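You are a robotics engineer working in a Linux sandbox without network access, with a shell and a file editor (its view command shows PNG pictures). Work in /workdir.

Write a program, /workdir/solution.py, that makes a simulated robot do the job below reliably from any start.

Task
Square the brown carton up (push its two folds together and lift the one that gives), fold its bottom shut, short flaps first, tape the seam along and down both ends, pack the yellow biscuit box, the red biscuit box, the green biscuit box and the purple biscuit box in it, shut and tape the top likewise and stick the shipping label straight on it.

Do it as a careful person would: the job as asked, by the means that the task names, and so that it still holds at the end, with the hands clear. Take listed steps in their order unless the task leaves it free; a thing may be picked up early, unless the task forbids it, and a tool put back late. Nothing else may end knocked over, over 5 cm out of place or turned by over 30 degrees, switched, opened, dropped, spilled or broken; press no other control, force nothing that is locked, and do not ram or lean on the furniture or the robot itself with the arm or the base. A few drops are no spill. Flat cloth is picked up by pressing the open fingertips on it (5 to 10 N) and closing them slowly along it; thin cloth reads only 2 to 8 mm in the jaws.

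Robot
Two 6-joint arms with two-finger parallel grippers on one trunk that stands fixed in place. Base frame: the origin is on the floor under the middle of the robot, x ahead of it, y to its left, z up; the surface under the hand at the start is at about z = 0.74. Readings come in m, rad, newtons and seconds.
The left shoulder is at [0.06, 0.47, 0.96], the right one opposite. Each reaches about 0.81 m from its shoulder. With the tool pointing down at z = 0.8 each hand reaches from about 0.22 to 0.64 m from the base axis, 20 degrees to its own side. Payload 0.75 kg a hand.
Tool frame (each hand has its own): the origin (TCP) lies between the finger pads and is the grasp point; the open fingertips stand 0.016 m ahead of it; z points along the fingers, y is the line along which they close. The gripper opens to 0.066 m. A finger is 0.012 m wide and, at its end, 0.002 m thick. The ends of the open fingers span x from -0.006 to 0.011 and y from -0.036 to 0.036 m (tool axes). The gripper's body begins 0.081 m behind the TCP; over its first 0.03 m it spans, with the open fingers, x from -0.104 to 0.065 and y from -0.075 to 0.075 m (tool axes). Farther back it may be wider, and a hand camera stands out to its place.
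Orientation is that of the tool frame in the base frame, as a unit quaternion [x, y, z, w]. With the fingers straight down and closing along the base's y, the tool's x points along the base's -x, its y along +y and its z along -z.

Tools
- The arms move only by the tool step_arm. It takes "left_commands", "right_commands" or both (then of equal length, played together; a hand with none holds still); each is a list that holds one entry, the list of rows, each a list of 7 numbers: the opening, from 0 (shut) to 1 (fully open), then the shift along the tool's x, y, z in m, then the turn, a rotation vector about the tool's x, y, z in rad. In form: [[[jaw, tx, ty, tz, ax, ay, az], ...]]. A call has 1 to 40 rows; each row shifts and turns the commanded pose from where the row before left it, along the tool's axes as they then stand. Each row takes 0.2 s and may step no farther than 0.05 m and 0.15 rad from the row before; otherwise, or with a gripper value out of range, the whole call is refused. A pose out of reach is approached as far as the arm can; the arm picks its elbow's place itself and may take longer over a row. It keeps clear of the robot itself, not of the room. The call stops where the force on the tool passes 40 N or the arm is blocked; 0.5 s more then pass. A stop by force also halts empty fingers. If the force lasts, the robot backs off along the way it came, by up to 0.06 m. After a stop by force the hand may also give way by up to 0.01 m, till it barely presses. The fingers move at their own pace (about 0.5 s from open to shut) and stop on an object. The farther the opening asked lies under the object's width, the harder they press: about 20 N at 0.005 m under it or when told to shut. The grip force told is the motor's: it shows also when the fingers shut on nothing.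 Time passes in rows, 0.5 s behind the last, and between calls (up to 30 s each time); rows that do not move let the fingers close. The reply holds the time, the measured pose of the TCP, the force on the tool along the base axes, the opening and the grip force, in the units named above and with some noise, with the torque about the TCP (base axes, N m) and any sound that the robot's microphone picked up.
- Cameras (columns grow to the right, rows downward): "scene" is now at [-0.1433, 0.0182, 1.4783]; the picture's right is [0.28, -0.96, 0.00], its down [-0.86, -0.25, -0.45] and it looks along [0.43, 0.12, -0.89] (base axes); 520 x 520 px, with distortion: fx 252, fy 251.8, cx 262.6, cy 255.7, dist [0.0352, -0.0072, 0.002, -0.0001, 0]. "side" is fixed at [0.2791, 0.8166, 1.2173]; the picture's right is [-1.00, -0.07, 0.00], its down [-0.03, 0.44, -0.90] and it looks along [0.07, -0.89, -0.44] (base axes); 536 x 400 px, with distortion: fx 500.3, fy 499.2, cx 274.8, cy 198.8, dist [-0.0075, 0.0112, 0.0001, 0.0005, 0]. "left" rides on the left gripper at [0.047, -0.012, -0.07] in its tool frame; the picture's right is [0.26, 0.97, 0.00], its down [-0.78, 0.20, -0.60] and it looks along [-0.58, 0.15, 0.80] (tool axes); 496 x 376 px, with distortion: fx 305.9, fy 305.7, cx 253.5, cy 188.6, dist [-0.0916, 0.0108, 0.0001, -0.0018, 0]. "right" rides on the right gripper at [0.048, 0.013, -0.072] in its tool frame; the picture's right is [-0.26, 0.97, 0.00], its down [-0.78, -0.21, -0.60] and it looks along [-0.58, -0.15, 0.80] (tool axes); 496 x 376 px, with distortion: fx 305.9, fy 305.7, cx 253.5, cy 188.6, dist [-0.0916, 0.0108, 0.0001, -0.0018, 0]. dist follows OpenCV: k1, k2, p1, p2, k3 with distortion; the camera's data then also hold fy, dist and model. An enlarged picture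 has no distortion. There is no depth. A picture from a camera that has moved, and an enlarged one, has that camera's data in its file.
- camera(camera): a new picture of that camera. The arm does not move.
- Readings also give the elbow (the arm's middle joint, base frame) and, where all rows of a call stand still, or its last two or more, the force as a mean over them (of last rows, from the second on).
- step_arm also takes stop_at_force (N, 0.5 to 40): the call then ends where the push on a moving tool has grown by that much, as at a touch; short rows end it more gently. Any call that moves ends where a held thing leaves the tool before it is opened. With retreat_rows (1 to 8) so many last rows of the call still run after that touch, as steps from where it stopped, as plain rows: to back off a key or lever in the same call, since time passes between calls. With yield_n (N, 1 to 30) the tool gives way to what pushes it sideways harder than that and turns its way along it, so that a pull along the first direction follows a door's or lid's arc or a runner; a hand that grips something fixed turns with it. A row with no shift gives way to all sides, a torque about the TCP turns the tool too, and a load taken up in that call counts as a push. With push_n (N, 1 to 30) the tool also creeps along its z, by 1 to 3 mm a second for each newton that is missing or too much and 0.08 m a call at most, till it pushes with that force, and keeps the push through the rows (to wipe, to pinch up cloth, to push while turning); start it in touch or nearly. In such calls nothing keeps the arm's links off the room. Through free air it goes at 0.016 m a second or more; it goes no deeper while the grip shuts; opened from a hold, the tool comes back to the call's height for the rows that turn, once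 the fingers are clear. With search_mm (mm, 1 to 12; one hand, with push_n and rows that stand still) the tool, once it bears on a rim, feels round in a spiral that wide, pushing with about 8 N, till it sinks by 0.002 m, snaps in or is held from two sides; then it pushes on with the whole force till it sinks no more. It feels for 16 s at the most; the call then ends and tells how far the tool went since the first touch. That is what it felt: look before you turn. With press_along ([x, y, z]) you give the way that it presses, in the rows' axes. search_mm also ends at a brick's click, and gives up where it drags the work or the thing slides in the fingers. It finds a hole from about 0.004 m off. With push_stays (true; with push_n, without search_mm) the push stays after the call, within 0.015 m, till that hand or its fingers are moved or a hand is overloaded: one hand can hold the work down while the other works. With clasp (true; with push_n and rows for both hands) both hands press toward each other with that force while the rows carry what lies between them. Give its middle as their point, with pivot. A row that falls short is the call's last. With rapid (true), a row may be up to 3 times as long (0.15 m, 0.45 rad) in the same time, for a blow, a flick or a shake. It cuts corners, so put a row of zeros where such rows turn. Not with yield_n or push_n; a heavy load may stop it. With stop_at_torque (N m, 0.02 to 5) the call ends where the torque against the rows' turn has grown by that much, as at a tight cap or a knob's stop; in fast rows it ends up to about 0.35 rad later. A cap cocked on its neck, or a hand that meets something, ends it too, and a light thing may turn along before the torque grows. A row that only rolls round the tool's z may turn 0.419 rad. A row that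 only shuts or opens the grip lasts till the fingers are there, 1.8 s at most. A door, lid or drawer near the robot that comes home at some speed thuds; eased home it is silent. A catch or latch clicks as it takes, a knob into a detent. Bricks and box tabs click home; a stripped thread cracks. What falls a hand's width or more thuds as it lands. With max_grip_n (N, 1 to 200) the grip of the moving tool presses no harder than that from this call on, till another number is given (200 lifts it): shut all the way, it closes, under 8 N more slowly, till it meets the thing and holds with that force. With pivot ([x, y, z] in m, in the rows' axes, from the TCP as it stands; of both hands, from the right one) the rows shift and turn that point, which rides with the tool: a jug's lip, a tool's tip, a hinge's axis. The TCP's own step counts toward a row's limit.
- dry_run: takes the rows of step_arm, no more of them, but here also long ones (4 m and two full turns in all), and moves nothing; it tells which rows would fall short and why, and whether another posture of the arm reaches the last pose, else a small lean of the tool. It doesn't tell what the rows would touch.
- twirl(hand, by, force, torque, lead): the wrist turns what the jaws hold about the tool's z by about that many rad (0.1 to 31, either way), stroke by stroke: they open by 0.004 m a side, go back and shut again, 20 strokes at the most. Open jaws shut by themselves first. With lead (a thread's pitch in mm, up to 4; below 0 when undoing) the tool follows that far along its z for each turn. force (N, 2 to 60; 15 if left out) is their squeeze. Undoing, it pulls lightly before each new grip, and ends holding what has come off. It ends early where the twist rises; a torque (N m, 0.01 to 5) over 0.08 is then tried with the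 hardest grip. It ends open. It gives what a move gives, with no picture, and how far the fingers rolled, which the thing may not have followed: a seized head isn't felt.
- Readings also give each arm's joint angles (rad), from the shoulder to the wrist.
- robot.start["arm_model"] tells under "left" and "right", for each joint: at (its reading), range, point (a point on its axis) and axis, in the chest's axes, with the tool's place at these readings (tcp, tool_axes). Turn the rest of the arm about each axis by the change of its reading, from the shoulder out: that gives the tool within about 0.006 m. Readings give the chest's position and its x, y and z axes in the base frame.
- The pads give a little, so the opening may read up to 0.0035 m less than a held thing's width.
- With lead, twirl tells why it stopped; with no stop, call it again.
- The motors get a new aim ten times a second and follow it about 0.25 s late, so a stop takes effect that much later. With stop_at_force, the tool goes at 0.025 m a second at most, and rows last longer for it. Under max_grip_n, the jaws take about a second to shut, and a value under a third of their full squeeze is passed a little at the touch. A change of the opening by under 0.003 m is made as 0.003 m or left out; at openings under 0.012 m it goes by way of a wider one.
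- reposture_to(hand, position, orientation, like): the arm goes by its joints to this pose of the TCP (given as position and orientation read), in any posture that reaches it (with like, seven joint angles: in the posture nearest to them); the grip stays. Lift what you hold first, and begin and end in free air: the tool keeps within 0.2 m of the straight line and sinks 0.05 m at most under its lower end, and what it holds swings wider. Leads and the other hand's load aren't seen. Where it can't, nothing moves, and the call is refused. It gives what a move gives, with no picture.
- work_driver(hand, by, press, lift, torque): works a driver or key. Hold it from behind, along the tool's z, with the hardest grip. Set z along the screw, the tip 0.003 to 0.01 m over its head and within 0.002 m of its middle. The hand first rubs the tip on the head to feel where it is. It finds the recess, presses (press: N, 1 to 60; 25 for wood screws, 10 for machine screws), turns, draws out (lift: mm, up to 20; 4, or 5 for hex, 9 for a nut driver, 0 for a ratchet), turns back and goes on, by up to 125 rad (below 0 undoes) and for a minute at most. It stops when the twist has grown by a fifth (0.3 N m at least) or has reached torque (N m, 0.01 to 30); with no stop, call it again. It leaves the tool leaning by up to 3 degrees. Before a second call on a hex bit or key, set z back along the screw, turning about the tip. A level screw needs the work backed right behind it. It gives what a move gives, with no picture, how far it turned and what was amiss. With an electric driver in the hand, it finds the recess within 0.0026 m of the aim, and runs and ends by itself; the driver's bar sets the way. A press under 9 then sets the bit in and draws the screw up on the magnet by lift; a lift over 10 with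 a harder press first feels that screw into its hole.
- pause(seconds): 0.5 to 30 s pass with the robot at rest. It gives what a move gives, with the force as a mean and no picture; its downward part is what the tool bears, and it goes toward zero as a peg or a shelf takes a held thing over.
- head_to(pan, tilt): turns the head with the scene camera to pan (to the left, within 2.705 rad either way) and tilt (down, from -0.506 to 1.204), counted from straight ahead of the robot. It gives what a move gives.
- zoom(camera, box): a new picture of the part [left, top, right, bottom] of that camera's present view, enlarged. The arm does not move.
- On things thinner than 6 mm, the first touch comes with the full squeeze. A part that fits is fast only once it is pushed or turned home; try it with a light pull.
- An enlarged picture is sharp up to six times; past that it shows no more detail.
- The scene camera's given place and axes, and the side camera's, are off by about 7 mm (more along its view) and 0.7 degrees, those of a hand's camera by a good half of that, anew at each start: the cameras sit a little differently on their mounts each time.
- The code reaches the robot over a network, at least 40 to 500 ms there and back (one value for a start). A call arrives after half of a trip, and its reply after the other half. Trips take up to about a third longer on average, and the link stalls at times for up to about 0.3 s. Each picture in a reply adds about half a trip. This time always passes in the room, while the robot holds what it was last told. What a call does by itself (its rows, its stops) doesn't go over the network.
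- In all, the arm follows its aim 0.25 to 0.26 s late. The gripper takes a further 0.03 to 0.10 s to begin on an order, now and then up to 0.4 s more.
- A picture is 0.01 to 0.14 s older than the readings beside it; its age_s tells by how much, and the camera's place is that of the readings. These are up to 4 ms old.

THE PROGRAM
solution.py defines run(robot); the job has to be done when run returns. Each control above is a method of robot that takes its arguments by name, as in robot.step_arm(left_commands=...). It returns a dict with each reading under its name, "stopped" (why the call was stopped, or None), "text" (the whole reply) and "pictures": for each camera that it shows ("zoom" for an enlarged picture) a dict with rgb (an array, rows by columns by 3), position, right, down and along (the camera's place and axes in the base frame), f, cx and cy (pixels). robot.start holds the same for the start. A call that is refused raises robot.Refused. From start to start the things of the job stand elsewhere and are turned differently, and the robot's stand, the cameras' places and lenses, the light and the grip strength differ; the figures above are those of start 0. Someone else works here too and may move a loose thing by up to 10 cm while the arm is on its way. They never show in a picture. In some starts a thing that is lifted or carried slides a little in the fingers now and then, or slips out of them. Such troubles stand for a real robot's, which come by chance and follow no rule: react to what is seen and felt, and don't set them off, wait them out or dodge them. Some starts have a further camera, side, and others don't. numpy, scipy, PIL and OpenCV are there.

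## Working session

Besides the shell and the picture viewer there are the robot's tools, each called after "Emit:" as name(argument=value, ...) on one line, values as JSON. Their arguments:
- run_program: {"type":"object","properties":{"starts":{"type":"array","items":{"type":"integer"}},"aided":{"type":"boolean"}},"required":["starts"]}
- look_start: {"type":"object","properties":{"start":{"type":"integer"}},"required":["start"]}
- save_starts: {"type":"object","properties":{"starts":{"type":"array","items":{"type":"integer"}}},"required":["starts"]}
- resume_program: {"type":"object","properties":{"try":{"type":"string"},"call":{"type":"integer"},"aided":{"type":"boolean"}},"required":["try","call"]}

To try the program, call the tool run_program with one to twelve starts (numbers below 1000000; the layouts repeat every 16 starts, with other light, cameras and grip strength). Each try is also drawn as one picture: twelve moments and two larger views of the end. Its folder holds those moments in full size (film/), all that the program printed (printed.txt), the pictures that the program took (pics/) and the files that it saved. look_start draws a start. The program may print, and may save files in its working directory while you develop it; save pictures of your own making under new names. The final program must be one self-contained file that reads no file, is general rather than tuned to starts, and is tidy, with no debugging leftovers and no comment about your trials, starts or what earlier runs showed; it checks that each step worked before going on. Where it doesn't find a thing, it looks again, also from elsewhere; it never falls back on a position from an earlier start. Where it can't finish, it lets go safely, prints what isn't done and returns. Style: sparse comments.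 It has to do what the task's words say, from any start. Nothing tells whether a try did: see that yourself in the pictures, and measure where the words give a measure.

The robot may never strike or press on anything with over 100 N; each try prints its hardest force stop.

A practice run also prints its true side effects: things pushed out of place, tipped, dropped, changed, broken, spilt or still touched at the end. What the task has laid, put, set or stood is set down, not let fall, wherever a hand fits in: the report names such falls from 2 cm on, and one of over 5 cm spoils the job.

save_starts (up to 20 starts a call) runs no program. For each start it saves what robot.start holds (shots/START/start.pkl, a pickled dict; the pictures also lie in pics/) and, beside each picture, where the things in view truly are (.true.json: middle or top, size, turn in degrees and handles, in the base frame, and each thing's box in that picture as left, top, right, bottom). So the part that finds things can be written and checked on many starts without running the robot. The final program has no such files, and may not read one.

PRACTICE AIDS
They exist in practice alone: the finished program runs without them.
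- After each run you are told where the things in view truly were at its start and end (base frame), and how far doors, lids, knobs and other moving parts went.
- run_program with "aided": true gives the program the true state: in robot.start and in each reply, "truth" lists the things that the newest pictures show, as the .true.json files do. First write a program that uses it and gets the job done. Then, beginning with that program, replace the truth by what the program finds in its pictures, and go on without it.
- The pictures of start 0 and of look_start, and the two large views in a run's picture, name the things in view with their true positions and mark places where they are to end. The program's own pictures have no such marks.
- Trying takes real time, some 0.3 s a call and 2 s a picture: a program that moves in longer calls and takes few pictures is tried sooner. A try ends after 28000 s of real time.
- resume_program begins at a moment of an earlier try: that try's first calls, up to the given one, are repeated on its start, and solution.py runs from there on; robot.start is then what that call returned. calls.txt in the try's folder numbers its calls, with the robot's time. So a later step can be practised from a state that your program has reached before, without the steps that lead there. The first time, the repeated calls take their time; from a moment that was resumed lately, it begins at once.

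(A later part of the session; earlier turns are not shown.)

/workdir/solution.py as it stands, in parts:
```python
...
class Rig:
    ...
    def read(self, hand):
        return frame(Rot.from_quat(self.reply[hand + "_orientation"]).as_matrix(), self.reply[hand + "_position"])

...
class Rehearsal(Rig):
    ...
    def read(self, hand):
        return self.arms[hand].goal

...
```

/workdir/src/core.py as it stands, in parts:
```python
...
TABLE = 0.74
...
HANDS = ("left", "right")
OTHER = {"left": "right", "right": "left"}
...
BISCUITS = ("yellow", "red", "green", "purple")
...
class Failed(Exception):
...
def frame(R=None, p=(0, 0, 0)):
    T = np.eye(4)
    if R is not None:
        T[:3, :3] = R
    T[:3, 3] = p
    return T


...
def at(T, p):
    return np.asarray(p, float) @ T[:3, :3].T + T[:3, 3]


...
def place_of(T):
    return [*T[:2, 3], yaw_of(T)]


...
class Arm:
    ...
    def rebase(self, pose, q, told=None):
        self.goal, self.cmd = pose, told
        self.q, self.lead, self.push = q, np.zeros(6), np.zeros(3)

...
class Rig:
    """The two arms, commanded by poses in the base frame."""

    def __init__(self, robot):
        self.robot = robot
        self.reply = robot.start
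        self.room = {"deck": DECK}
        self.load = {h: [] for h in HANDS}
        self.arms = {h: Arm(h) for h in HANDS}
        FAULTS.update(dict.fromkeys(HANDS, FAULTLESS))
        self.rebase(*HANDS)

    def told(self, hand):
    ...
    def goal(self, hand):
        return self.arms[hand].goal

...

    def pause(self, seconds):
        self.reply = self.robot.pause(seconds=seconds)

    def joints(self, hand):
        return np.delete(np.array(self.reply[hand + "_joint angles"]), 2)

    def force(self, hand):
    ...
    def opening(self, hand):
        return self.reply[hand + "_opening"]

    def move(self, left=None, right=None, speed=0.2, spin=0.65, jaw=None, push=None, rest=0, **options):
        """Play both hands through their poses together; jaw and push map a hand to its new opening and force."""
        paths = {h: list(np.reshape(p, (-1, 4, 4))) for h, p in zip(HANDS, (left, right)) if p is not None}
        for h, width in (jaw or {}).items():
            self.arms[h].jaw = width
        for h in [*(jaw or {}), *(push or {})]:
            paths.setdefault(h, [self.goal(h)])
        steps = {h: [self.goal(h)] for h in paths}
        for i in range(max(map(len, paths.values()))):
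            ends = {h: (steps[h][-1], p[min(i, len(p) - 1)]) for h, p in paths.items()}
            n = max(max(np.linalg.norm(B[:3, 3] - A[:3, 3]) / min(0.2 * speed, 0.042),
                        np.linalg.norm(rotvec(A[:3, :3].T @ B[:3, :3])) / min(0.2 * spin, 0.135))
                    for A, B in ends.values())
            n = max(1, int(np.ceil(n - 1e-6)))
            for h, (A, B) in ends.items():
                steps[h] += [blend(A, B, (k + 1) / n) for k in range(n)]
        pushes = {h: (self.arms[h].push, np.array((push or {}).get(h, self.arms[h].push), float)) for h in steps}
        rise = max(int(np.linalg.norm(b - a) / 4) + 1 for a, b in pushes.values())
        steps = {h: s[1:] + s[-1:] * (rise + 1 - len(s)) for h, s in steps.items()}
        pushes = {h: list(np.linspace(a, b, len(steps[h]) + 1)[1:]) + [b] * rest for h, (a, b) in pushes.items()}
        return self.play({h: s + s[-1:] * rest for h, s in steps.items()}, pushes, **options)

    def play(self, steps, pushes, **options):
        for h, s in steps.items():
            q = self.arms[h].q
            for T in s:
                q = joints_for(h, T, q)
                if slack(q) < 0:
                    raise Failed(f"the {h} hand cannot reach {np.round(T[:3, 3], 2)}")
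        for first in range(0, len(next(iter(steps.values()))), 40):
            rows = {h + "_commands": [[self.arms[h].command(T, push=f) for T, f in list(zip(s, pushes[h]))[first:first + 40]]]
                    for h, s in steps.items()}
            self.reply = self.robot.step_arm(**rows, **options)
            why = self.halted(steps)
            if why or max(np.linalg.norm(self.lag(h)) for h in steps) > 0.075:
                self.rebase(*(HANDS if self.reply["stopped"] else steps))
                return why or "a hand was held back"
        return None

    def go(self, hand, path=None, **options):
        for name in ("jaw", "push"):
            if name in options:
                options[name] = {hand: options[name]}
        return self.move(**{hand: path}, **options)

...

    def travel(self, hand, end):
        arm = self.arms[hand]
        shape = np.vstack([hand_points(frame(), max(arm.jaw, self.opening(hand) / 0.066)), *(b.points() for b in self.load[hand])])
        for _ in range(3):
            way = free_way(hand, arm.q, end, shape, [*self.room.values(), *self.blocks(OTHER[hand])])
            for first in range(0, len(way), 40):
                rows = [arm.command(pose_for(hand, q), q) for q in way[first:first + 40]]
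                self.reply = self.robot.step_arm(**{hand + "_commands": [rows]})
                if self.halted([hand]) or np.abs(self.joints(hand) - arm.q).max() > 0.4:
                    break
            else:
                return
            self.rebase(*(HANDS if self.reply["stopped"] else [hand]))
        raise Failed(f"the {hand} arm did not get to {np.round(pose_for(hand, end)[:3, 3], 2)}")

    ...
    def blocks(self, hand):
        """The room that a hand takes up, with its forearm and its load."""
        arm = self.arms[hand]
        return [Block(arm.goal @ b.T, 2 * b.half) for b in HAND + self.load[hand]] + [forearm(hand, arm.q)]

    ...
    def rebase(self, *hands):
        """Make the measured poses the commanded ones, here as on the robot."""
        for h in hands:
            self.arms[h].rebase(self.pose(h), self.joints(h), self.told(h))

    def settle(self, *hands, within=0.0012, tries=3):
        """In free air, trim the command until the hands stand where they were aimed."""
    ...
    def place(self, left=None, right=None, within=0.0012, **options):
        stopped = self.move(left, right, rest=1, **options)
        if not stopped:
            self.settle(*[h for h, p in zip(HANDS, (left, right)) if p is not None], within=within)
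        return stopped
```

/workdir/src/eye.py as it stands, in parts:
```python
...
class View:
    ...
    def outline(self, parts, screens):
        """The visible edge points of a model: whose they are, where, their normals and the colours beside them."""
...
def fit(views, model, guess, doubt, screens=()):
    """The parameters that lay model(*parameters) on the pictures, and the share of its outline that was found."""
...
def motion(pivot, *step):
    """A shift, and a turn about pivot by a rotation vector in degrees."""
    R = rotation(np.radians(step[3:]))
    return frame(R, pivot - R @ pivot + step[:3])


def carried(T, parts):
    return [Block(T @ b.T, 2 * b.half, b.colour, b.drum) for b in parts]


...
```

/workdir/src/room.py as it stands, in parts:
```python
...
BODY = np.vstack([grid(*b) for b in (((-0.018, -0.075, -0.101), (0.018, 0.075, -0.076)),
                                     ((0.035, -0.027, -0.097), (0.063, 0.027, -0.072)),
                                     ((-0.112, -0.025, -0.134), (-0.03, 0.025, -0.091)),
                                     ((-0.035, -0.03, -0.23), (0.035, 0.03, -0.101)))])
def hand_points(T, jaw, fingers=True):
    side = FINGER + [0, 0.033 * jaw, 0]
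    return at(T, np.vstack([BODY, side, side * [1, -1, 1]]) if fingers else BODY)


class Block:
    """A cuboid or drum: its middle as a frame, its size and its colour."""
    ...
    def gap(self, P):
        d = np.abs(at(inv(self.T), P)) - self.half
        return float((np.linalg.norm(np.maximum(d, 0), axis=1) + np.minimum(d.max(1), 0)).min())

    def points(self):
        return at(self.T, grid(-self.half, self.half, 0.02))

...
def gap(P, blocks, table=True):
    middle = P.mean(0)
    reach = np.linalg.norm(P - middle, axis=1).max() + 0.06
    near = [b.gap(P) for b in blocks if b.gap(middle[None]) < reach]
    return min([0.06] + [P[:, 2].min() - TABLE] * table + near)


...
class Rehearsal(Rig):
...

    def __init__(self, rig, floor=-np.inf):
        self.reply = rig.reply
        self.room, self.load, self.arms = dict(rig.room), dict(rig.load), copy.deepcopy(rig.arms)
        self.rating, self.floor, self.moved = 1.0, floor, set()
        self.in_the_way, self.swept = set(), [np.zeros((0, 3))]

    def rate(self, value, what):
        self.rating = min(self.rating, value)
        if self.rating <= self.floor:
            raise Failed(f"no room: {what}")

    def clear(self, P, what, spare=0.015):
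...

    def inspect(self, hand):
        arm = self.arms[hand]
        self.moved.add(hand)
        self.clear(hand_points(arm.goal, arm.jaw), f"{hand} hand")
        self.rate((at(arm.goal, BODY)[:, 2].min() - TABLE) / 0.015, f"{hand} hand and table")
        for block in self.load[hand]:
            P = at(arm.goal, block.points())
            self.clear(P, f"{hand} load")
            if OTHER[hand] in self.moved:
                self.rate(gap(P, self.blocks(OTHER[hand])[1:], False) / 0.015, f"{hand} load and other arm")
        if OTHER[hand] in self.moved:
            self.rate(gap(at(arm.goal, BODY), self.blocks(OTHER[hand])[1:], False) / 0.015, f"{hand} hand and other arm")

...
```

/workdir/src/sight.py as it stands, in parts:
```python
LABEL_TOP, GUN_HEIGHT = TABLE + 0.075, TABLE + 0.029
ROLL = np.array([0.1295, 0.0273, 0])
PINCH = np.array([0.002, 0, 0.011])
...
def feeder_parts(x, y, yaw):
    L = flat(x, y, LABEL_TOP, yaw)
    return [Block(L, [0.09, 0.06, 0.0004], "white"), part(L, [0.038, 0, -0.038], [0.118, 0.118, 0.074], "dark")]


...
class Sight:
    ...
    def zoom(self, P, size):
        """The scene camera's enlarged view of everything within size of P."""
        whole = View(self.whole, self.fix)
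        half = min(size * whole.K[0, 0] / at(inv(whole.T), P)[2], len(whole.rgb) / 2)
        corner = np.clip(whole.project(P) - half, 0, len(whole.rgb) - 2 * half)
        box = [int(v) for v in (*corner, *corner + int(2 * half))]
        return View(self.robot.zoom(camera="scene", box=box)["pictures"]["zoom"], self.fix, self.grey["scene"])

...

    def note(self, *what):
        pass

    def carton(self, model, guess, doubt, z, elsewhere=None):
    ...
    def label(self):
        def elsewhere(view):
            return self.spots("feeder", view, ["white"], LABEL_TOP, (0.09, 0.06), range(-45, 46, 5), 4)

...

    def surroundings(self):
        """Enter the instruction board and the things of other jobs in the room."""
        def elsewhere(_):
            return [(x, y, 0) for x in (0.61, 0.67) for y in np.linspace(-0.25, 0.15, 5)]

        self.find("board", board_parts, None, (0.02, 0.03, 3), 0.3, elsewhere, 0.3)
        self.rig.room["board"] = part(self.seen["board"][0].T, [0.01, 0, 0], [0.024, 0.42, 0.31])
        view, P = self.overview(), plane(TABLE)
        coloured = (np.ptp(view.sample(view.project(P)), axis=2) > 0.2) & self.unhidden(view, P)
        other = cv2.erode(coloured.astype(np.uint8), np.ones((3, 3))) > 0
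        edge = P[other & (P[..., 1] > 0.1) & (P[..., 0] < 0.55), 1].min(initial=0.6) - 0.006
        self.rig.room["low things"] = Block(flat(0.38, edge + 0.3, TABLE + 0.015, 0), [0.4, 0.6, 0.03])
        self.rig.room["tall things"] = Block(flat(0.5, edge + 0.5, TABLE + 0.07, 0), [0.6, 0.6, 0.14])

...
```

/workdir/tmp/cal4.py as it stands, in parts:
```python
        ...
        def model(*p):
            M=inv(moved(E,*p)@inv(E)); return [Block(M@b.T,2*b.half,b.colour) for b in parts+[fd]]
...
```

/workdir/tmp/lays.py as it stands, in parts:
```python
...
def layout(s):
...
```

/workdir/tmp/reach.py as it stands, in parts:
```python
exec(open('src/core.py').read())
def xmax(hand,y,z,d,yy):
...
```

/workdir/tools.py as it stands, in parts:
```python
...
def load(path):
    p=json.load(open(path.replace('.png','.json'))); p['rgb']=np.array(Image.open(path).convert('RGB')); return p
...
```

```bash
cd /workdir && for r in 053 057 059 069 070 072 075 076; do echo "== $r"; sed -n '/^def go(robot)/,$p' runs/${r}_start3/solution.py; done
```

```text
== 053
def go(robot):
    j, rig, e = job_at(robot)
    j.park()
    K = j.square(j.sight.flat_carton()); K = j.sight.tube(K); j.note("lying"); mark(rig, "lying")
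    snap(rig, "park", P=(0.33, -0.03, 0.8), w=0.4, cams=("scene",))
    C = flat(0.30, -0.02, TABLE + WALL + FLAP, 0)
    j.stand(K, C); C = j.sight.standing(C); j.note("stood"); mark(rig, "stood", C=C)
    j.short_flaps(C); C = j.sight.standing(C); j.note("short"); mark(rig, "short", C=C)
    D = flat(0.315, -0.07, C[2, 3], 28)
    j.long_flaps(C, 0, 86, 45, D); D = j.sight.standing(D); j.note("long"); mark(rig, "long", C=D)
    j.park("right"); j.press_shut(D); D = j.C = j.sight.standing(D)
    G = j.sight.gun(); j.take_gun(G); mark(rig, "gun", C=D, G=G)
    j.tack(D); snap(rig, "tack", P=(0.33, -0.1, 0.95), w=0.25)
    j.hold_aside(D); mark(rig, "aside", C=D, G=G)
    snap(rig, "aside", P=(0.33, -0.1, 0.95), w=0.25)
== 057
def go(robot):
    j, rig, e = job_at(robot, "053_start3/cp_short.pkl"); C = e["C"]
    D = flat(0.31, -0.03, C[2, 3], 30)
    j.long_flaps(C, 0, 86, 45, D); D = j.sight.standing(D); j.note("long"); mark(rig, "long", C=D)
    j.park("right"); j.press_shut(D); D = j.C = j.sight.standing(D)
    G = flat(0.29, -0.344, 0.769, 0); j.take_gun(G); mark(rig, "gun", C=D, G=G)
    j.tack(D); mark(rig, "tacked", C=D, G=G)
    j.hold_aside(D); D = j.C = j.sight.standing(D); mark(rig, "aside", C=D, G=G)
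    H = j.grip_on_gun()
    j.roll(D, H, (0, 0.06, -20), (0.145, 0.05, -24), speed=0.1)
    H = j.grip_on_gun()
    j.roll(D, H, (0.145, 0.0, -15), (0.14, -0.04, -8))
    mark(rig, "left", C=D, G=G)
    H = j.grip_on_gun()
    for y, l in ((0.1, -4), (0.08, 0), (0.06, 3)):
        j.roll(D, H, (y, -0.04, l))
    snap(rig, "wall", P=(0.31, -0.03, 0.9), w=0.2)
    j.roll(D, H, (0.06, -0.02, 3))
    j.roll(D, H, (0.06, 0.0, 3))
    j.roll(D, H, (0.075, 0.02, 0))
    j.roll(D, H, (0.08, 0.012, -4), push=-6 * Z)
    j.roll(D, H, (0.04, 0.012, -5))
    snap(rig, "top", P=(0.31, -0.03, 0.9), w=0.2)
    j.roll(D, H, (-0.085, 0.012, -8))
    mark(rig, "along", C=D, G=G)
    snap(rig, "along", P=(0.31, -0.03, 0.9), w=0.2)
== 059
def go(robot):
    j, rig, e = job_at(robot, "057_start3/cp_along.pkl"); D = j.C = e["C"]; G = e["G"]
    H = j.grip_on_gun(); d = D[:3, 1]
    j.roll(D, H, (-0.09, 0.012, -10))
    j.roll(D, H, (-0.095, 0.028, -15), push=GUN_WEIGHT)
    j.roll(D, H, (-0.115, 0.04, -40), (-0.13, 0.035, -60), (-0.135, 0.03, -80), (-0.135, -0.012, -80), speed=0.12, spin=0.5)
    y = -0.115
    for n in range(4):
        rig.move(right=gun_at(D, y, -0.012, -80) @ H, push={"right": GUN_WEIGHT + 6 * d, "left": -22 * Z - 4 * d}, speed=0.04, rest=1)
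        j.note(f"bear {y:.3f}")
        ahead = -rig.lag("right") @ d
        if ahead < 0.003: break
        y += ahead
    j.roll(D, H, (y, -0.028, -80))
    j.roll(D, H, (y, -0.045, -80))
    snap(rig, "wall", P=(0.35, -0.1, 0.9), w=0.2)
    rig.move(right=gun_at(D, y - 0.025, -0.04, -80) @ H, push={"right": GUN_WEIGHT, "left": -22 * Z}, speed=0.04)
    j.roll(D, H, (-0.22, -0.01, -55), speed=0.08)
    mark(rig, "cut", C=D, G=G)
    j.return_gun(G)
    rig.go("left", push=np.zeros(3)); rig.go("left", shifted(rig.goal("left"), 0.06 * Z)); j.park()
    j.note("done"); mark(rig, "taped", C=j.sight.standing(D), G=G)
    snap(rig, "taped", P=(0.31, -0.03, 0.88), w=0.16)
== 069
def go(robot):
    j, rig, e = job_at(robot, "063_start3/cp_slid.pkl"); C = e["C"]; G = e["G"]
    rig.room["carton"] = Block(shifted(C, -0.078 * Z), [0.14, 0.206, 0.162])
    K = j.lay_down(C, 0.335); j.note("lying"); K = j.sight.tube(K); mark(rig, "lying", K=K, G=G)
    rig.room["carton"] = Block(K @ frame(None, [0, 0, 0.034]), [0.206, 0.14, 0.162])
    snap(rig, "over", P=(0.31, -0.03, 0.85), w=0.25)
    E = flat(0.31, -0.01, TABLE + WALL + 0.003, 0)
    j.stand(K @ frame(turn(Y, 180)), E); j.note("stood"); E = j.sight.standing(E); mark(rig, "up", C=E, G=G)
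    snap(rig, "up", P=(0.31, -0.03, 0.85), w=0.25)
== 070
def go(robot):
    j, rig, e = job_at(robot, "069_start3/cp_lying.pkl"); G = e["G"]
    K = shifted(level(e["K"]), -0.0455 * Z)
    rig.room["carton"] = Block(K @ frame(None, [-0.034, 0, 0]), [0.162, 0.206, 0.14])
    E = flat(0.27, -0.01, TABLE + WALL + 0.003, 0)
    j.stand(K, E); j.note("stood"); j.let_go_stood(E, "right")
    rig.room["carton"] = Block(shifted(E, -0.013 * Z), [0.14, 0.206, 0.162])
    E = j.sight.standing(E); mark(rig, "up", C=E, G=G)
    snap(rig, "up", P=(0.31, -0.03, 0.85), w=0.25)
    j.flare(E); j.note("flared"); j.let_go_stood(E, "left"); j.park(); j.note("parked")
    E = j.sight.standing(E); mark(rig, "flared", C=E, G=G)
    snap(rig, "flared", P=(0.31, -0.03, 0.85), w=0.25)
== 072
def go(robot):
    j, rig, e = job_at(robot, "070_start3/cp_flared.pkl"); G = e["G"]
    C = j.C = j.sight.standing(e["C"]); j.boxes = True; log(C[:3, 3], yaw_of(C))
    rig.room["carton"] = Block(shifted(C, -0.013 * Z), [0.14, 0.206, 0.162])
    rig.room["flap"] = Block(C @ frame(turn(Y, 40), [WIDE, 0, 0]) @ frame(None, [0, 0, FLAP / 2]), [0.004, 0.2, FLAP])
    rig.room["board"] = Block(frame(turn(Y, 15), [0.62, -0.05, TABLE]) @ frame(None, [0.02, 0, 0.17]), [0.04, 0.6, 0.34])
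    j.pack(C); j.park(); j.note("done")
    C = j.sight.standing(C); mark(rig, "packed", C=C, G=G)
    snap(rig, "packed", P=(0.28, -0.01, 0.8), w=0.15)
== 075
def go(robot):
    j, rig, e = job_at(robot, "073_start3/cp_short.pkl"); G = e["G"]; C = j.C = e["C"]
    D = flat(0.37, -0.03, C[2, 3], 30)
    j.long_flaps(C, 40, 86, 45, D, -1); D = j.sight.standing(D); j.note("long"); mark(rig, "long", C=D, G=G)
    rig.room.pop("flap"); rig.room["carton"] = Block(shifted(D, -0.02 * Z), [0.14, 0.206, 0.145])
    j.park("right"); j.press_shut(D, *j.choose(lambda t, *a: t.press_shut(D, *a), [(p, w) for w in (0, 8, -8, 15, -15) for p in (35, 28, 42, 48)])); D = j.C = j.sight.standing(D)
    rig.room["carton"] = Block(shifted(D, -0.045 * Z), [0.14, 0.206, 0.095])
    G = flat(0.305, -0.351, 0.769, -1); j.take_gun(G); mark(rig, "gun", C=D, G=G)
    j.tack(D); mark(rig, "tacked", C=D, G=G)
    j.hold_aside(D, *j.choose(lambda t, *a: (t.hold_aside(D, *a), t.strip(D)), [(p, w) for p in (36, 30, 42) for w in (70, 55, 85)])); D = j.C = j.sight.standing(D); mark(rig, "aside", C=D, G=G)
    j.strip(D); mark(rig, "cut", C=D, G=G)
    j.return_gun(G)
    rig.go("left", push=np.zeros(3)); rig.go("left", shifted(rig.goal("left"), 0.06 * Z)); j.park()
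    j.note("done"); mark(rig, "taped", C=j.sight.standing(D), G=G)
    snap(rig, "taped", P=(0.37, -0.03, 0.83), w=0.16)
    snap(rig, "label", P=(0.45, 0.2, 0.81), w=0.1, cams=("scene",)); log([t for t in truth(rig).values() if "label" in t["name"]])
== 076
def go(robot):
    j, rig, e = job_at(robot, "075_start3/cp_aside.pkl"); G = e["G"]; D = j.C = e["C"]
    j.strip(D); mark(rig, "cut", C=D, G=G)
    j.return_gun(G)
    rig.go("left", push=np.zeros(3)); rig.go("left", shifted(rig.goal("left"), 0.06 * Z)); j.park()
    j.note("done"); mark(rig, "taped", C=j.sight.standing(D), G=G)
    snap(rig, "taped", P=(0.37, -0.03, 0.83), w=0.16)
```

```bash
cd /workdir && python3 tmp/lay2.py; sed -n '/^def go(robot)/,$p' runs/063_start3/solution.py; python3 - <<'E'
exec(open('tmp/ld.py').read()); exec(open('tmp/lays.py').read())
for s in range(16):
    L=layout(s); print(s,np.round(place_of(L['flat']),3),'gun',np.round(place_of(L['gun']),3),'feed',np.round(place_of(L['feeder']),3))
E
```

```text
def go(robot):
    j, rig, e = job_at(robot, "059_start3/cp_taped.pkl"); C = e["C"]; G = e["G"]
    D = flat(0.325, 0, C[2, 3], 0)
    j.slide(C, D); j.note("slid"); D = j.sight.standing(D); mark(rig, "slid", C=D, G=G)
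    E = flat(0.31, -0.01, TABLE + WALL + 0.003, 0)
    j.turn_over(D, E); j.note("over"); E = j.sight.standing(E); mark(rig, "over", C=E, G=G)
    snap(rig, "over", P=(0.31, -0.03, 0.85), w=0.25)
0 [  0.251   0.016 -12.   ] gun [ 0.276 -0.249  6.5  ] feed [ 0.4    0.312 -1.   ]
1 [ 0.295 -0.024 -8.   ] gun [ 0.307 -0.343 -2.   ] feed [ 0.438  0.187 -1.   ]
2 [  0.364  -0.065 -11.   ] gun [ 0.31 -0.41  0.  ] feed [0.533 0.127 5.   ]
3 [0.33  0.002 0.   ] gun [ 0.29  -0.344  0.   ] feed [0.471 0.2   0.   ]
4 [ 0.38  -0.048  0.   ] gun [ 0.34  -0.394  0.   ] feed [0.521 0.15  0.   ]
5 [ 0.33  -0.098  0.   ] gun [ 0.29  -0.444  0.   ] feed [0.471 0.1   0.   ]
6 [  0.355   0.    -24.   ] gun [ 0.29 -0.36  0.  ] feed [0.382 0.197 8.   ]
7 [ 0.325 -0.01  -7.   ] gun [ 0.29 -0.39  0.  ] feed [ 0.525  0.156 23.   ]
8 [ 0.3    0.022 12.   ] gun [ 0.34 -0.35  0.  ] feed [ 0.515  0.178 11.   ]
9 [ 0.333 -0.03  -2.   ] gun [ 0.354 -0.346  4.   ] feed [0.58  0.235 0.   ]
10 [ 0.335 -0.001  7.   ] gun [ 0.395 -0.266 -4.   ] feed [ 0.507  0.245 -2.   ]
11 [  0.316  -0.116 -13.   ] gun [ 0.26  -0.458  1.   ] feed [0.521 0.105 7.   ]
12 [0.38  0.097 0.   ] gun [ 0.34  -0.244  0.   ] feed [0.52 0.3  0.  ]
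13 [ 0.386 -0.029 -5.   ] gun [ 0.35 -0.39  0.  ] feed [  0.551   0.134 -36.   ]
14 [0.35 0.13 8.  ] gun [ 0.32 -0.24  0.  ] feed [ 0.572  0.29  -9.   ]
15 [ 0.287  0.097 26.   ] gun [ 0.282 -0.247  1.   ] feed [0.53 0.32 0.  ]
```

View /workdir/start0/pics/000_scene.png

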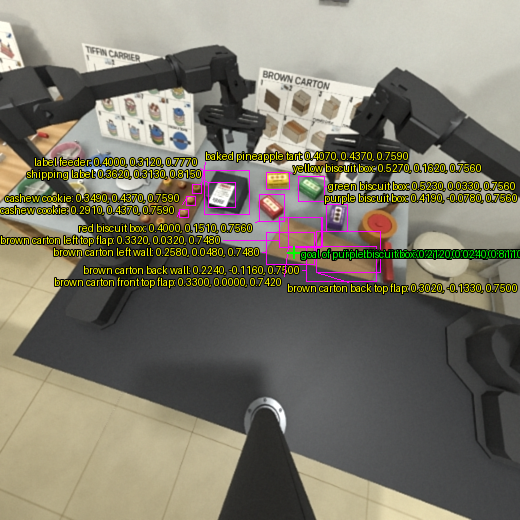

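View /workdir/tmp/m.png

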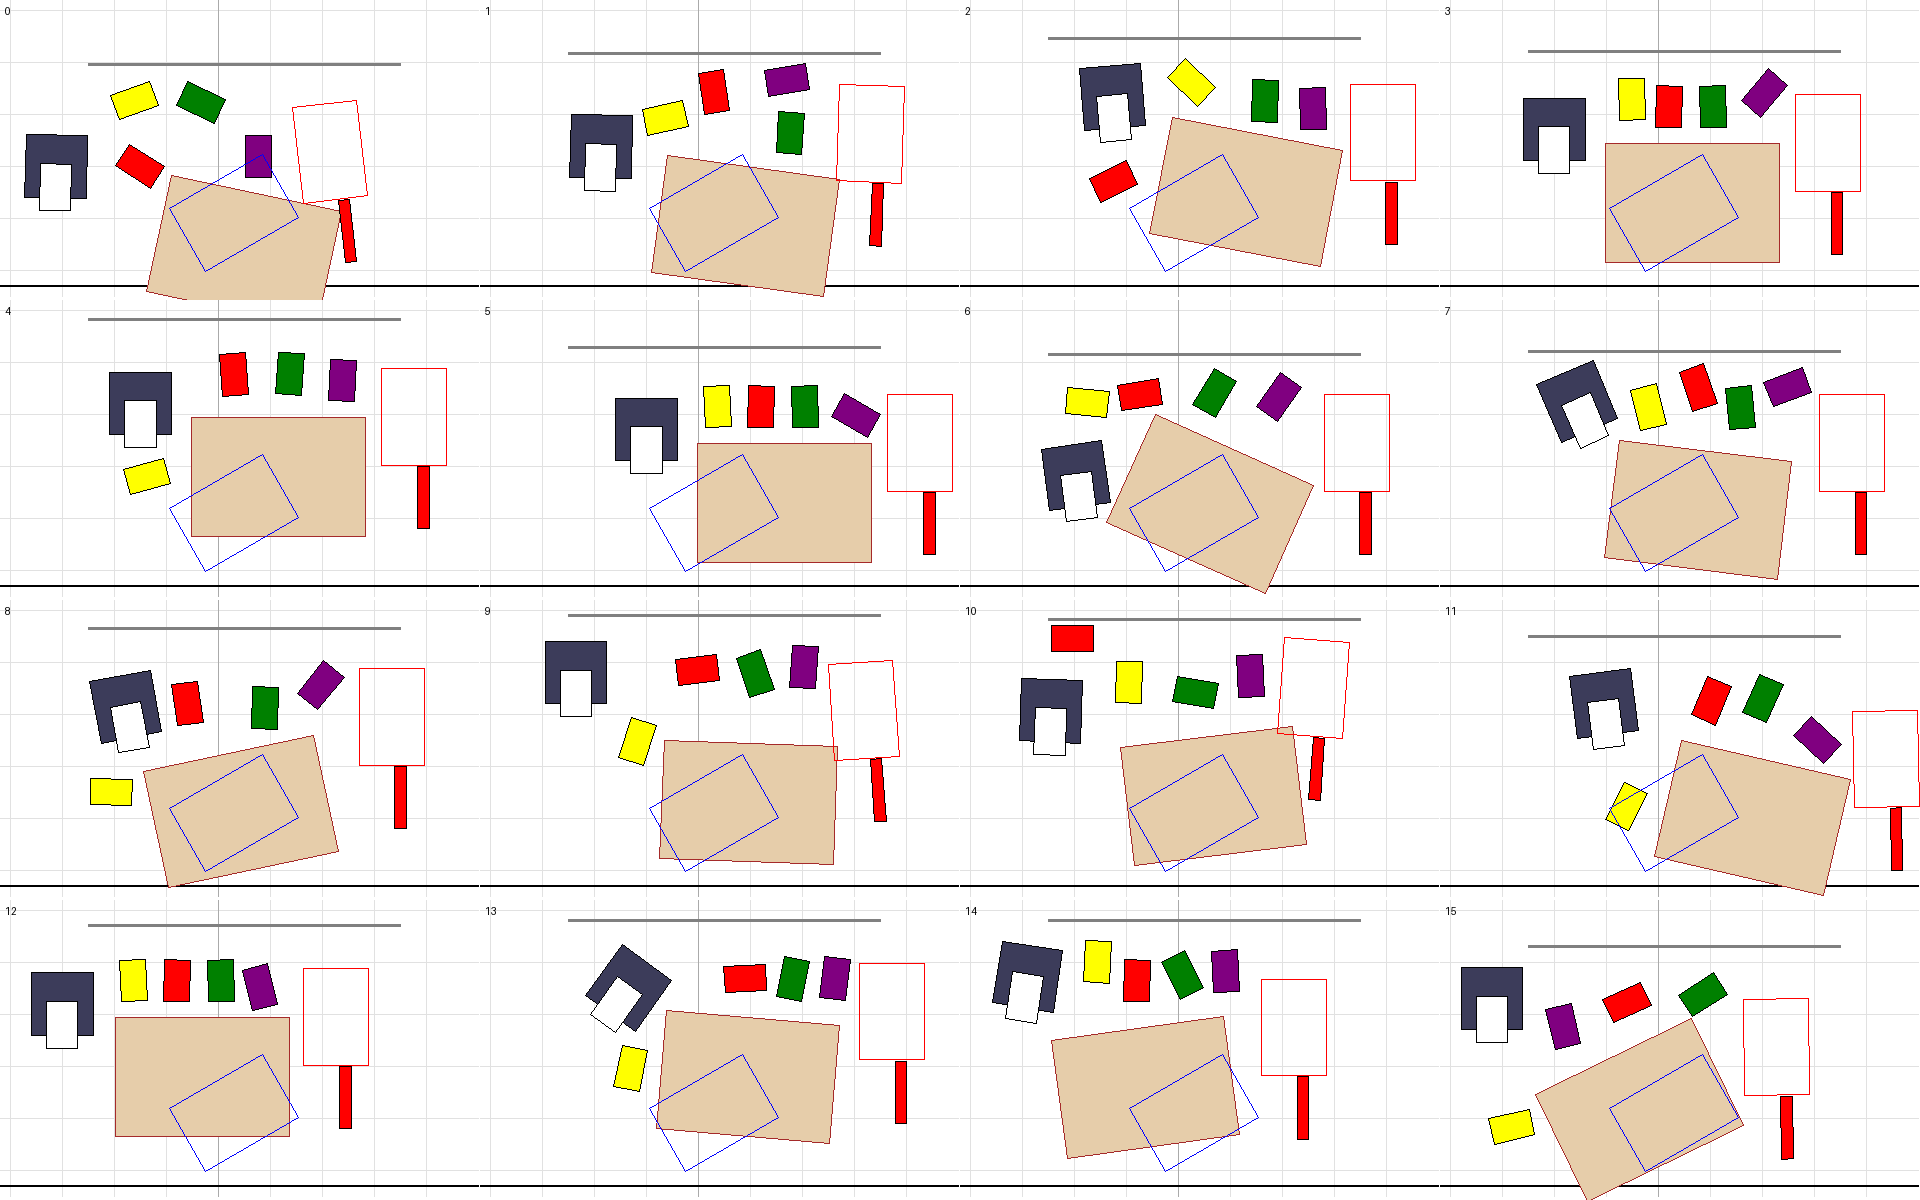

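```bash
cd /workdir && cp -r src tmp/src_081 && python3 - <<'E'
import re
def sub(path, old, new, count=1):
    s=open(path).read(); assert old in s, (path, old); open(path,'w').write(s.replace(old,new,count))
# core: halts raise, grip check, recalibration
sub('src/core.py','''                self.rebase(*(HANDS if self.reply["stopped"] else steps))
                return why or "a hand was held back"
        return None
''','''                self.rebase(*(HANDS if self.reply["stopped"] else steps))
                raise Failed(why or "a hand was held back")
''')
sub('src/core.py','''        return self.play({h: s + s[-1:]''','''        self.play({h: s + s[-1:]''')
sub('src/core.py','''        return self.move(**{hand: path}, **options)''','''        self.move(**{hand: path}, **options)''')
sub('src/core.py','''        stopped = self.move(left, right, rest=1, **options)
        if not stopped:
            self.settle(*[h for h, p in zip(HANDS, (left, right)) if p is not None], within=within)
        return stopped''','''        self.move(left, right, rest=1, **options)
        self.settle(*[h for h, p in zip(HANDS, (left, right)) if p is not None], within=within)''')
sub('src/core.py','''    def move(self, left=None''','''    def check_grip(self, hand, what, least, most):
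        if not least <= self.opening(hand) <= most:
            raise Failed(f"the {what} is not in the {hand} hand")

    def move(self, left=None''')
sub('src/core.py','''    """The two arms, commanded by poses in the base frame."""
''','''    """The two arms, commanded by poses in the base frame."""

    floor = -0.6
''')
sub('src/room.py','''        self.rating, self.floor, self.moved = 1.0, floor, set()
''','''        self.rating, self.floor = 1.0, floor
''')
sub('src/room.py','def __init__(self, rig, floor=-np.inf):','def __init__(self, rig, floor):')
s=open('src/room.py').read()
a=s.index('    def inspect(self, hand):'); b=s.index('    def travel(self, hand, end):', a)
s=s[:a]+'''    def inspect(self, hand):
        arm = self.arms[hand]
        body, loads = at(arm.goal, BODY), [at(arm.goal, block.points()) for block in self.load[hand]]
        self.clear(hand_points(arm.goal, arm.jaw), f"{hand} hand")
        self.rate((body[:, 2].min() - TABLE) / 0.015, f"{hand} hand and table")
        for P in loads:
            self.clear(P, f"{hand} load")
        if np.linalg.norm(arm.goal[:3, 3] - self.goal(OTHER[hand])[:3, 3]) < 0.4:
            self.rate(gap(np.vstack([body, *loads]), self.blocks(OTHER[hand])[1:], False) / 0.015, "the two arms")

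'''+s[b:]
s=s.replace('''    def pause(self, seconds):
        pass
''','''    def pause(self, seconds):
        pass

    def check_grip(self, hand, what, least, most):
        pass
''')
open('src/room.py','w').write(s)
E
cat >> src/sight.py <<'E'


class Foresight(Sight):
    """Sees what is expected."""

    def __init__(self, rig, sight):
        self.rig, self.seen, self.last = rig, dict(sight.seen), dict(sight.last)

    def find(self, name, model, guess, *how):
        self.seen[name] = model(*guess)
        return np.array(guess)

    def held_gun(self, grip):
        return grip

    def confirm(self, name):
        pass
E
python3 - <<'E'
def sub(path, old, new, count=1):
    s=open(path).read(); assert old in s, (path, old); open(path,'w').write(s.replace(old,new,count))
sub('/workdir/src/sight.py','''    def note(self, *what):
        pass
''','''    def confirm(self, name):
        """Fail if a thing is plainly no longer where it was seen."""
        parts, screens = self.seen[name], self.screens(name)
        middle = np.mean([b.T[:3, 3] for b in parts], 0)
        view = self.zoom(middle, 0.11 if name in BISCUITS else 0.22)
        x, share = fit([view], lambda x, y, yaw: carried(motion(middle, x, y, 0, 0, 0, yaw), parts), [0] * 3, [0.005, 0.005, 3], screens)
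        colours = view.outline(parts, screens)[4]
        self.note("confirm " + name, x, share, (colours[:, 0] != colours[:, 1]).sum())
        if (colours[:, 0] != colours[:, 1]).sum() > 25 and (share < 0.3 or np.hypot(*x[:2]) > 0.006):
            raise Failed(f"the {name} has been moved")

    def note(self, *what):
        pass
''')
sub('/workdir/src/sight.py','''    def surroundings(self):''','''    def loose_label(self, L, doubt):
        """The label's middle near L, keeping its height and slope."""
        def shift(*p):
            return motion(L[:3, 3], *p[:2], 0, 0, 0, p[2]) @ L

        return shift(*self.find("label", lambda *p: [Block(shift(*p), LABEL, "white")], [0, 0, 0], doubt, 0.11, lambda _: [[0, 0, 0]], 0.35))

    def surroundings(self):''')
sub('/workdir/src/sight.py','''Block(L, [0.09, 0.06, 0.0004], "white")''','''Block(L, LABEL, "white")''')
sub('/workdir/src/sight.py','''ROLL = np''','''LABEL = (0.09, 0.06, 0.0004)
ROLL = np''')
sub('/workdir/src/sight.py','LABEL_TOP, (0.09, 0.06), range','LABEL_TOP, LABEL[:2], range')
E
```

```text
(no output)
```

```bash
cd /workdir && grep -h -E "pinched|gripped|hanging|swung|^shut|^up|^off|short over" runs/0{53,57,70,72,75,77}_start3/log.txt | cut -c1-150 | head -40; grep -h "!!" runs/*/log.txt | sed 's/call [0-9]*//' | cut -c1-160 | sort | uniq -c | sort -rn | head -20; cat runs/079_start3/log.txt | cut -c1-200
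```

```text
52 pinched: lag [ 1  5 -3] [-2 -5 -1] o 2.7 2.7 box [ 0.334 -0.097  0.811] yaw 1 z[1.   0.02 0.  ] th 90.8 bb=0 fb=0 lb=-2 rb=-1 lt=-0 rt=-0  
66 short over: lag [ 1  7 -9] [  2 -11 -10] o 0.0 0.0 box [ 0.299 -0.022  0.855] yaw 4 z[ 0.01  0.   -1.  ] th 87.7 bb=-1 fb=-6 lb=139 rb=142 lt=-0 rt
81 pinched: lag [ 0 -1  1] [1 1 1] o 2.3 2.7 box [ 0.3   -0.026  0.854] yaw 5 z[-0.01 -0.   -1.  ] th 87.1 bb=-1 fb=0 lb=85 rb=85 lt=-0 rt=-0  
78 pinched: lag [ 1 -1  2] [2 1 2] o 2.3 2.7 box [ 0.299 -0.026  0.854] yaw 5 z[-0.  0. -1.] th 87.1 bb=-1 fb=0 lb=85 rb=85 lt=-0 rt=-0  
105 gripped: lag [-2 -1 -2] [0 0 0] o 42.9 22.2 box [ 0.319 -0.025  0.854] yaw 31 z[-0.  0. -1.] th 87.9 bb=90 fb=90 lb=90 rb=90 bt=2 lt=-0  
108 hanging: lag [-2 -1 -2] [1 5 1] o 42.9 21.8 box [ 0.319 -0.025  0.854] yaw 31 z[-0.  0. -1.] th 87.9 bb=90 fb=90 lb=90 rb=90 bt=2 lt=-0 psi -22 pr
110 swung: lag [-2 -1 -2] [-2  7  7] o 42.9 21.8 box [ 0.319 -0.025  0.854] yaw 31 z[-0.  0. -1.] th 87.9 bb=90 fb=90 lb=90 rb=90 bt=1 lt=-0 psi 43 pr
241 pinched: lag [ 0  3 -1] [-1 -5 -1] o 2.7 2.7 box [ 0.333 -0.003  0.812] yaw 5 z[-1.   -0.09  0.  ] th 87.9 bb=90 fb=90 lb=90 rb=90 bt=1 ft=-1 rt=-
256 pinched: lag [-3 -2  0] [ 2 -1  1] o 2.3 2.3 box [ 0.276 -0.013  0.788] yaw 1 z[ 0. -0.  1.] th 87.9 fb=90 lb=90 rb=90 bt=1 ft=-1 lt=-0 rt=0  
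281 gripped yellow: lag [-1 -3  2] [ 4  2 -1] o 48.8 26.5 box [ 0.278 -0.014  0.787] yaw 2 z[-0.  0.  1.] th 88.0 fb=90 lb=90 rb=90 ft=-40 lt=-1 rt=0 
302 gripped green: lag [ 3 -1  3] [ 0 -1  2] o 60.5 48.8 box [ 0.279 -0.014  0.788] yaw 2 z[ 0. -0.  1.] th 88.0 fb=90 rb=90 ft=-40 y[ 15  58 -69] 3/0
322 gripped purple: lag [ 3 -2  3] [-1 -1 -3] o 60.5 48.8 box [ 0.279 -0.013  0.787] yaw 2 z[-0. -0.  1.] th 88.0 ft=-40 rt=0 y[ 14  64 -69] 5/0 g[ 19
342 gripped red: lag [ 3 -2  3] [-1 -2 -3] o 60.5 48.8 box [ 0.279 -0.012  0.788] yaw 2 z[ 0. -0.  1.] th 88.0 fb=90 rb=90 ft=-40 y[ 15  65 -69] 5/0 g
380 pinched: lag [1 1 3] [0 0 0] o 2.7 2.7 box [ 0.277 -0.017  0.788] yaw 1 z[ 0.01 -0.    1.  ] th 88.0 fb=90 lb=90 rb=90 bt=2 ft=-41 lt=81 rt=81  
412 gripped: lag [-4  0 -1] [-1 -1  0] o 42.5 22.2 box [ 0.377 -0.028  0.787] yaw 29 z[ 0. -0.  1.] th 90.0 lb=90 bt=90 ft=90 lt=90 rt=90  
415 hanging: lag [-4  1 -1] [0 1 4] o 42.5 21.8 box [ 0.377 -0.028  0.787] yaw 29 z[ 0. -0.  1.] th 90.0 lb=90 bt=90 ft=90 lt=90 rt=90 psi -27 pry 1 r
417 swung: lag [-4  1 -1] [0 3 8] o 42.5 21.8 box [ 0.377 -0.028  0.787] yaw 29 z[ 0. -0.  1.] th 90.0 lb=90 bt=90 ft=90 lt=90 rt=90 psi 40 pry 1 roll
477 swung back: lag [-1  3 -9] [ 0 -1  4] o 0.0 21.8 box [ 0.377 -0.029  0.787] yaw 29 z[-0. -0.  1.] th 90.0 lb=90 bt=90 ft=90 lt=90 rt=90 psi 48 pry
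shut [0.4041 0.1999 0.8227] 0.0004 [-8.3  6.3 13. ] ([0.435, 0.2, 0.822], -90.0, 0, [0.815, 0.83]) 
up [0.3904 0.2024 0.8392] 0.0004 [ 3.  -4.5 -5.7] ([0.42, 0.203, 0.831], -88.0, 19, [0.815, 0.848]) 
off [0.3718 0.2024 0.8878] 0.0004 [ 2.9 -4.9 -5.3] ([0.396, 0.202, 0.869], -88.0, 37, [0.841, 0.896]) 
      2    !!  step_arm stopped: stopped in row 15 (right hand): the force on the tool passed its limit at 40 N (the readings are from after the stop); the commanded po
      1    !!  step_arm stopped: stopped in row 9 (right hand): the force on the tool passed its limit at 40 N (the readings are from after the stop); the commanded pos
      1    !!  step_arm stopped: stopped in row 7 (right hand): the held thing left the tool; the commanded pose is now the measured one 
      1    !!  step_arm stopped: stopped in row 6 (left hand): the held thing left the tool; the commanded pose is now the measured one 
      1    !!  step_arm stopped: stopped in row 5 (right hand): the force on the tool passed its limit at 40 N (the readings are from after the stop); the commanded pos
      1    !!  step_arm stopped: stopped in row 5 (left hand): the force on the tool passed its limit at 43 N (the readings are from after the stop); the commanded pose
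      1    !!  step_arm stopped: stopped in row 5 (left hand): the force on the tool passed its limit at 41 N (the readings are from after the stop); the commanded pose
      1    !!  step_arm stopped: stopped in row 3 (right hand): the force on the tool passed its limit at 42 N (the readings are from after the stop); the commanded pos
      1    !!  step_arm stopped: stopped in row 22 (right hand): the force on the tool passed its limit at 40 N (the readings are from after the stop); the commanded po
hover [-31.  19.  61.] [-31. -76.  63.] 0.0004 (array([-33.,  -7.,  49.]), np.float64(-179.0), 31, [0.858, 0.906]) 
fixed [-32.  18.  58.] [-31. -75.  64.] 0.0004 (array([-35.,  -8.,  46.]), np.float64(-180.0), 32, [0.855, 0.903]) 
laid [-29.  30.  12.] [-31. -75.  64.] 0.0004 (array([-31.,  -0.,  13.]), np.float64(-179.0), 12, [0.834, 0.857]) 
pinned [-29.  31.  10.] [-36. -28.   7.] 0.0004 (array([-30.,   1.,  11.]), np.float64(-180.0), 12, [0.834, 0.854]) 
opened [-28.  30.  16.] [-35. -28.   7.] 0.0101 (array([-30.,   1.,  11.]), np.float64(-180.0), 14, [0.834, 0.854]) 
left [-31.  59.  21.] [-35. -28.   7.] 0.0101 (array([-31.,   2.,   3.]), np.float64(-180.0), 3, [0.834, 0.837]) 
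end [ 67. 406. 155.] [-290. -245.  152.] 0.0101 (array([-22.,  57.,   2.]), np.float64(-185.0), 0, [0.834, 0.835]) 
## checkpoint end: call 571
```

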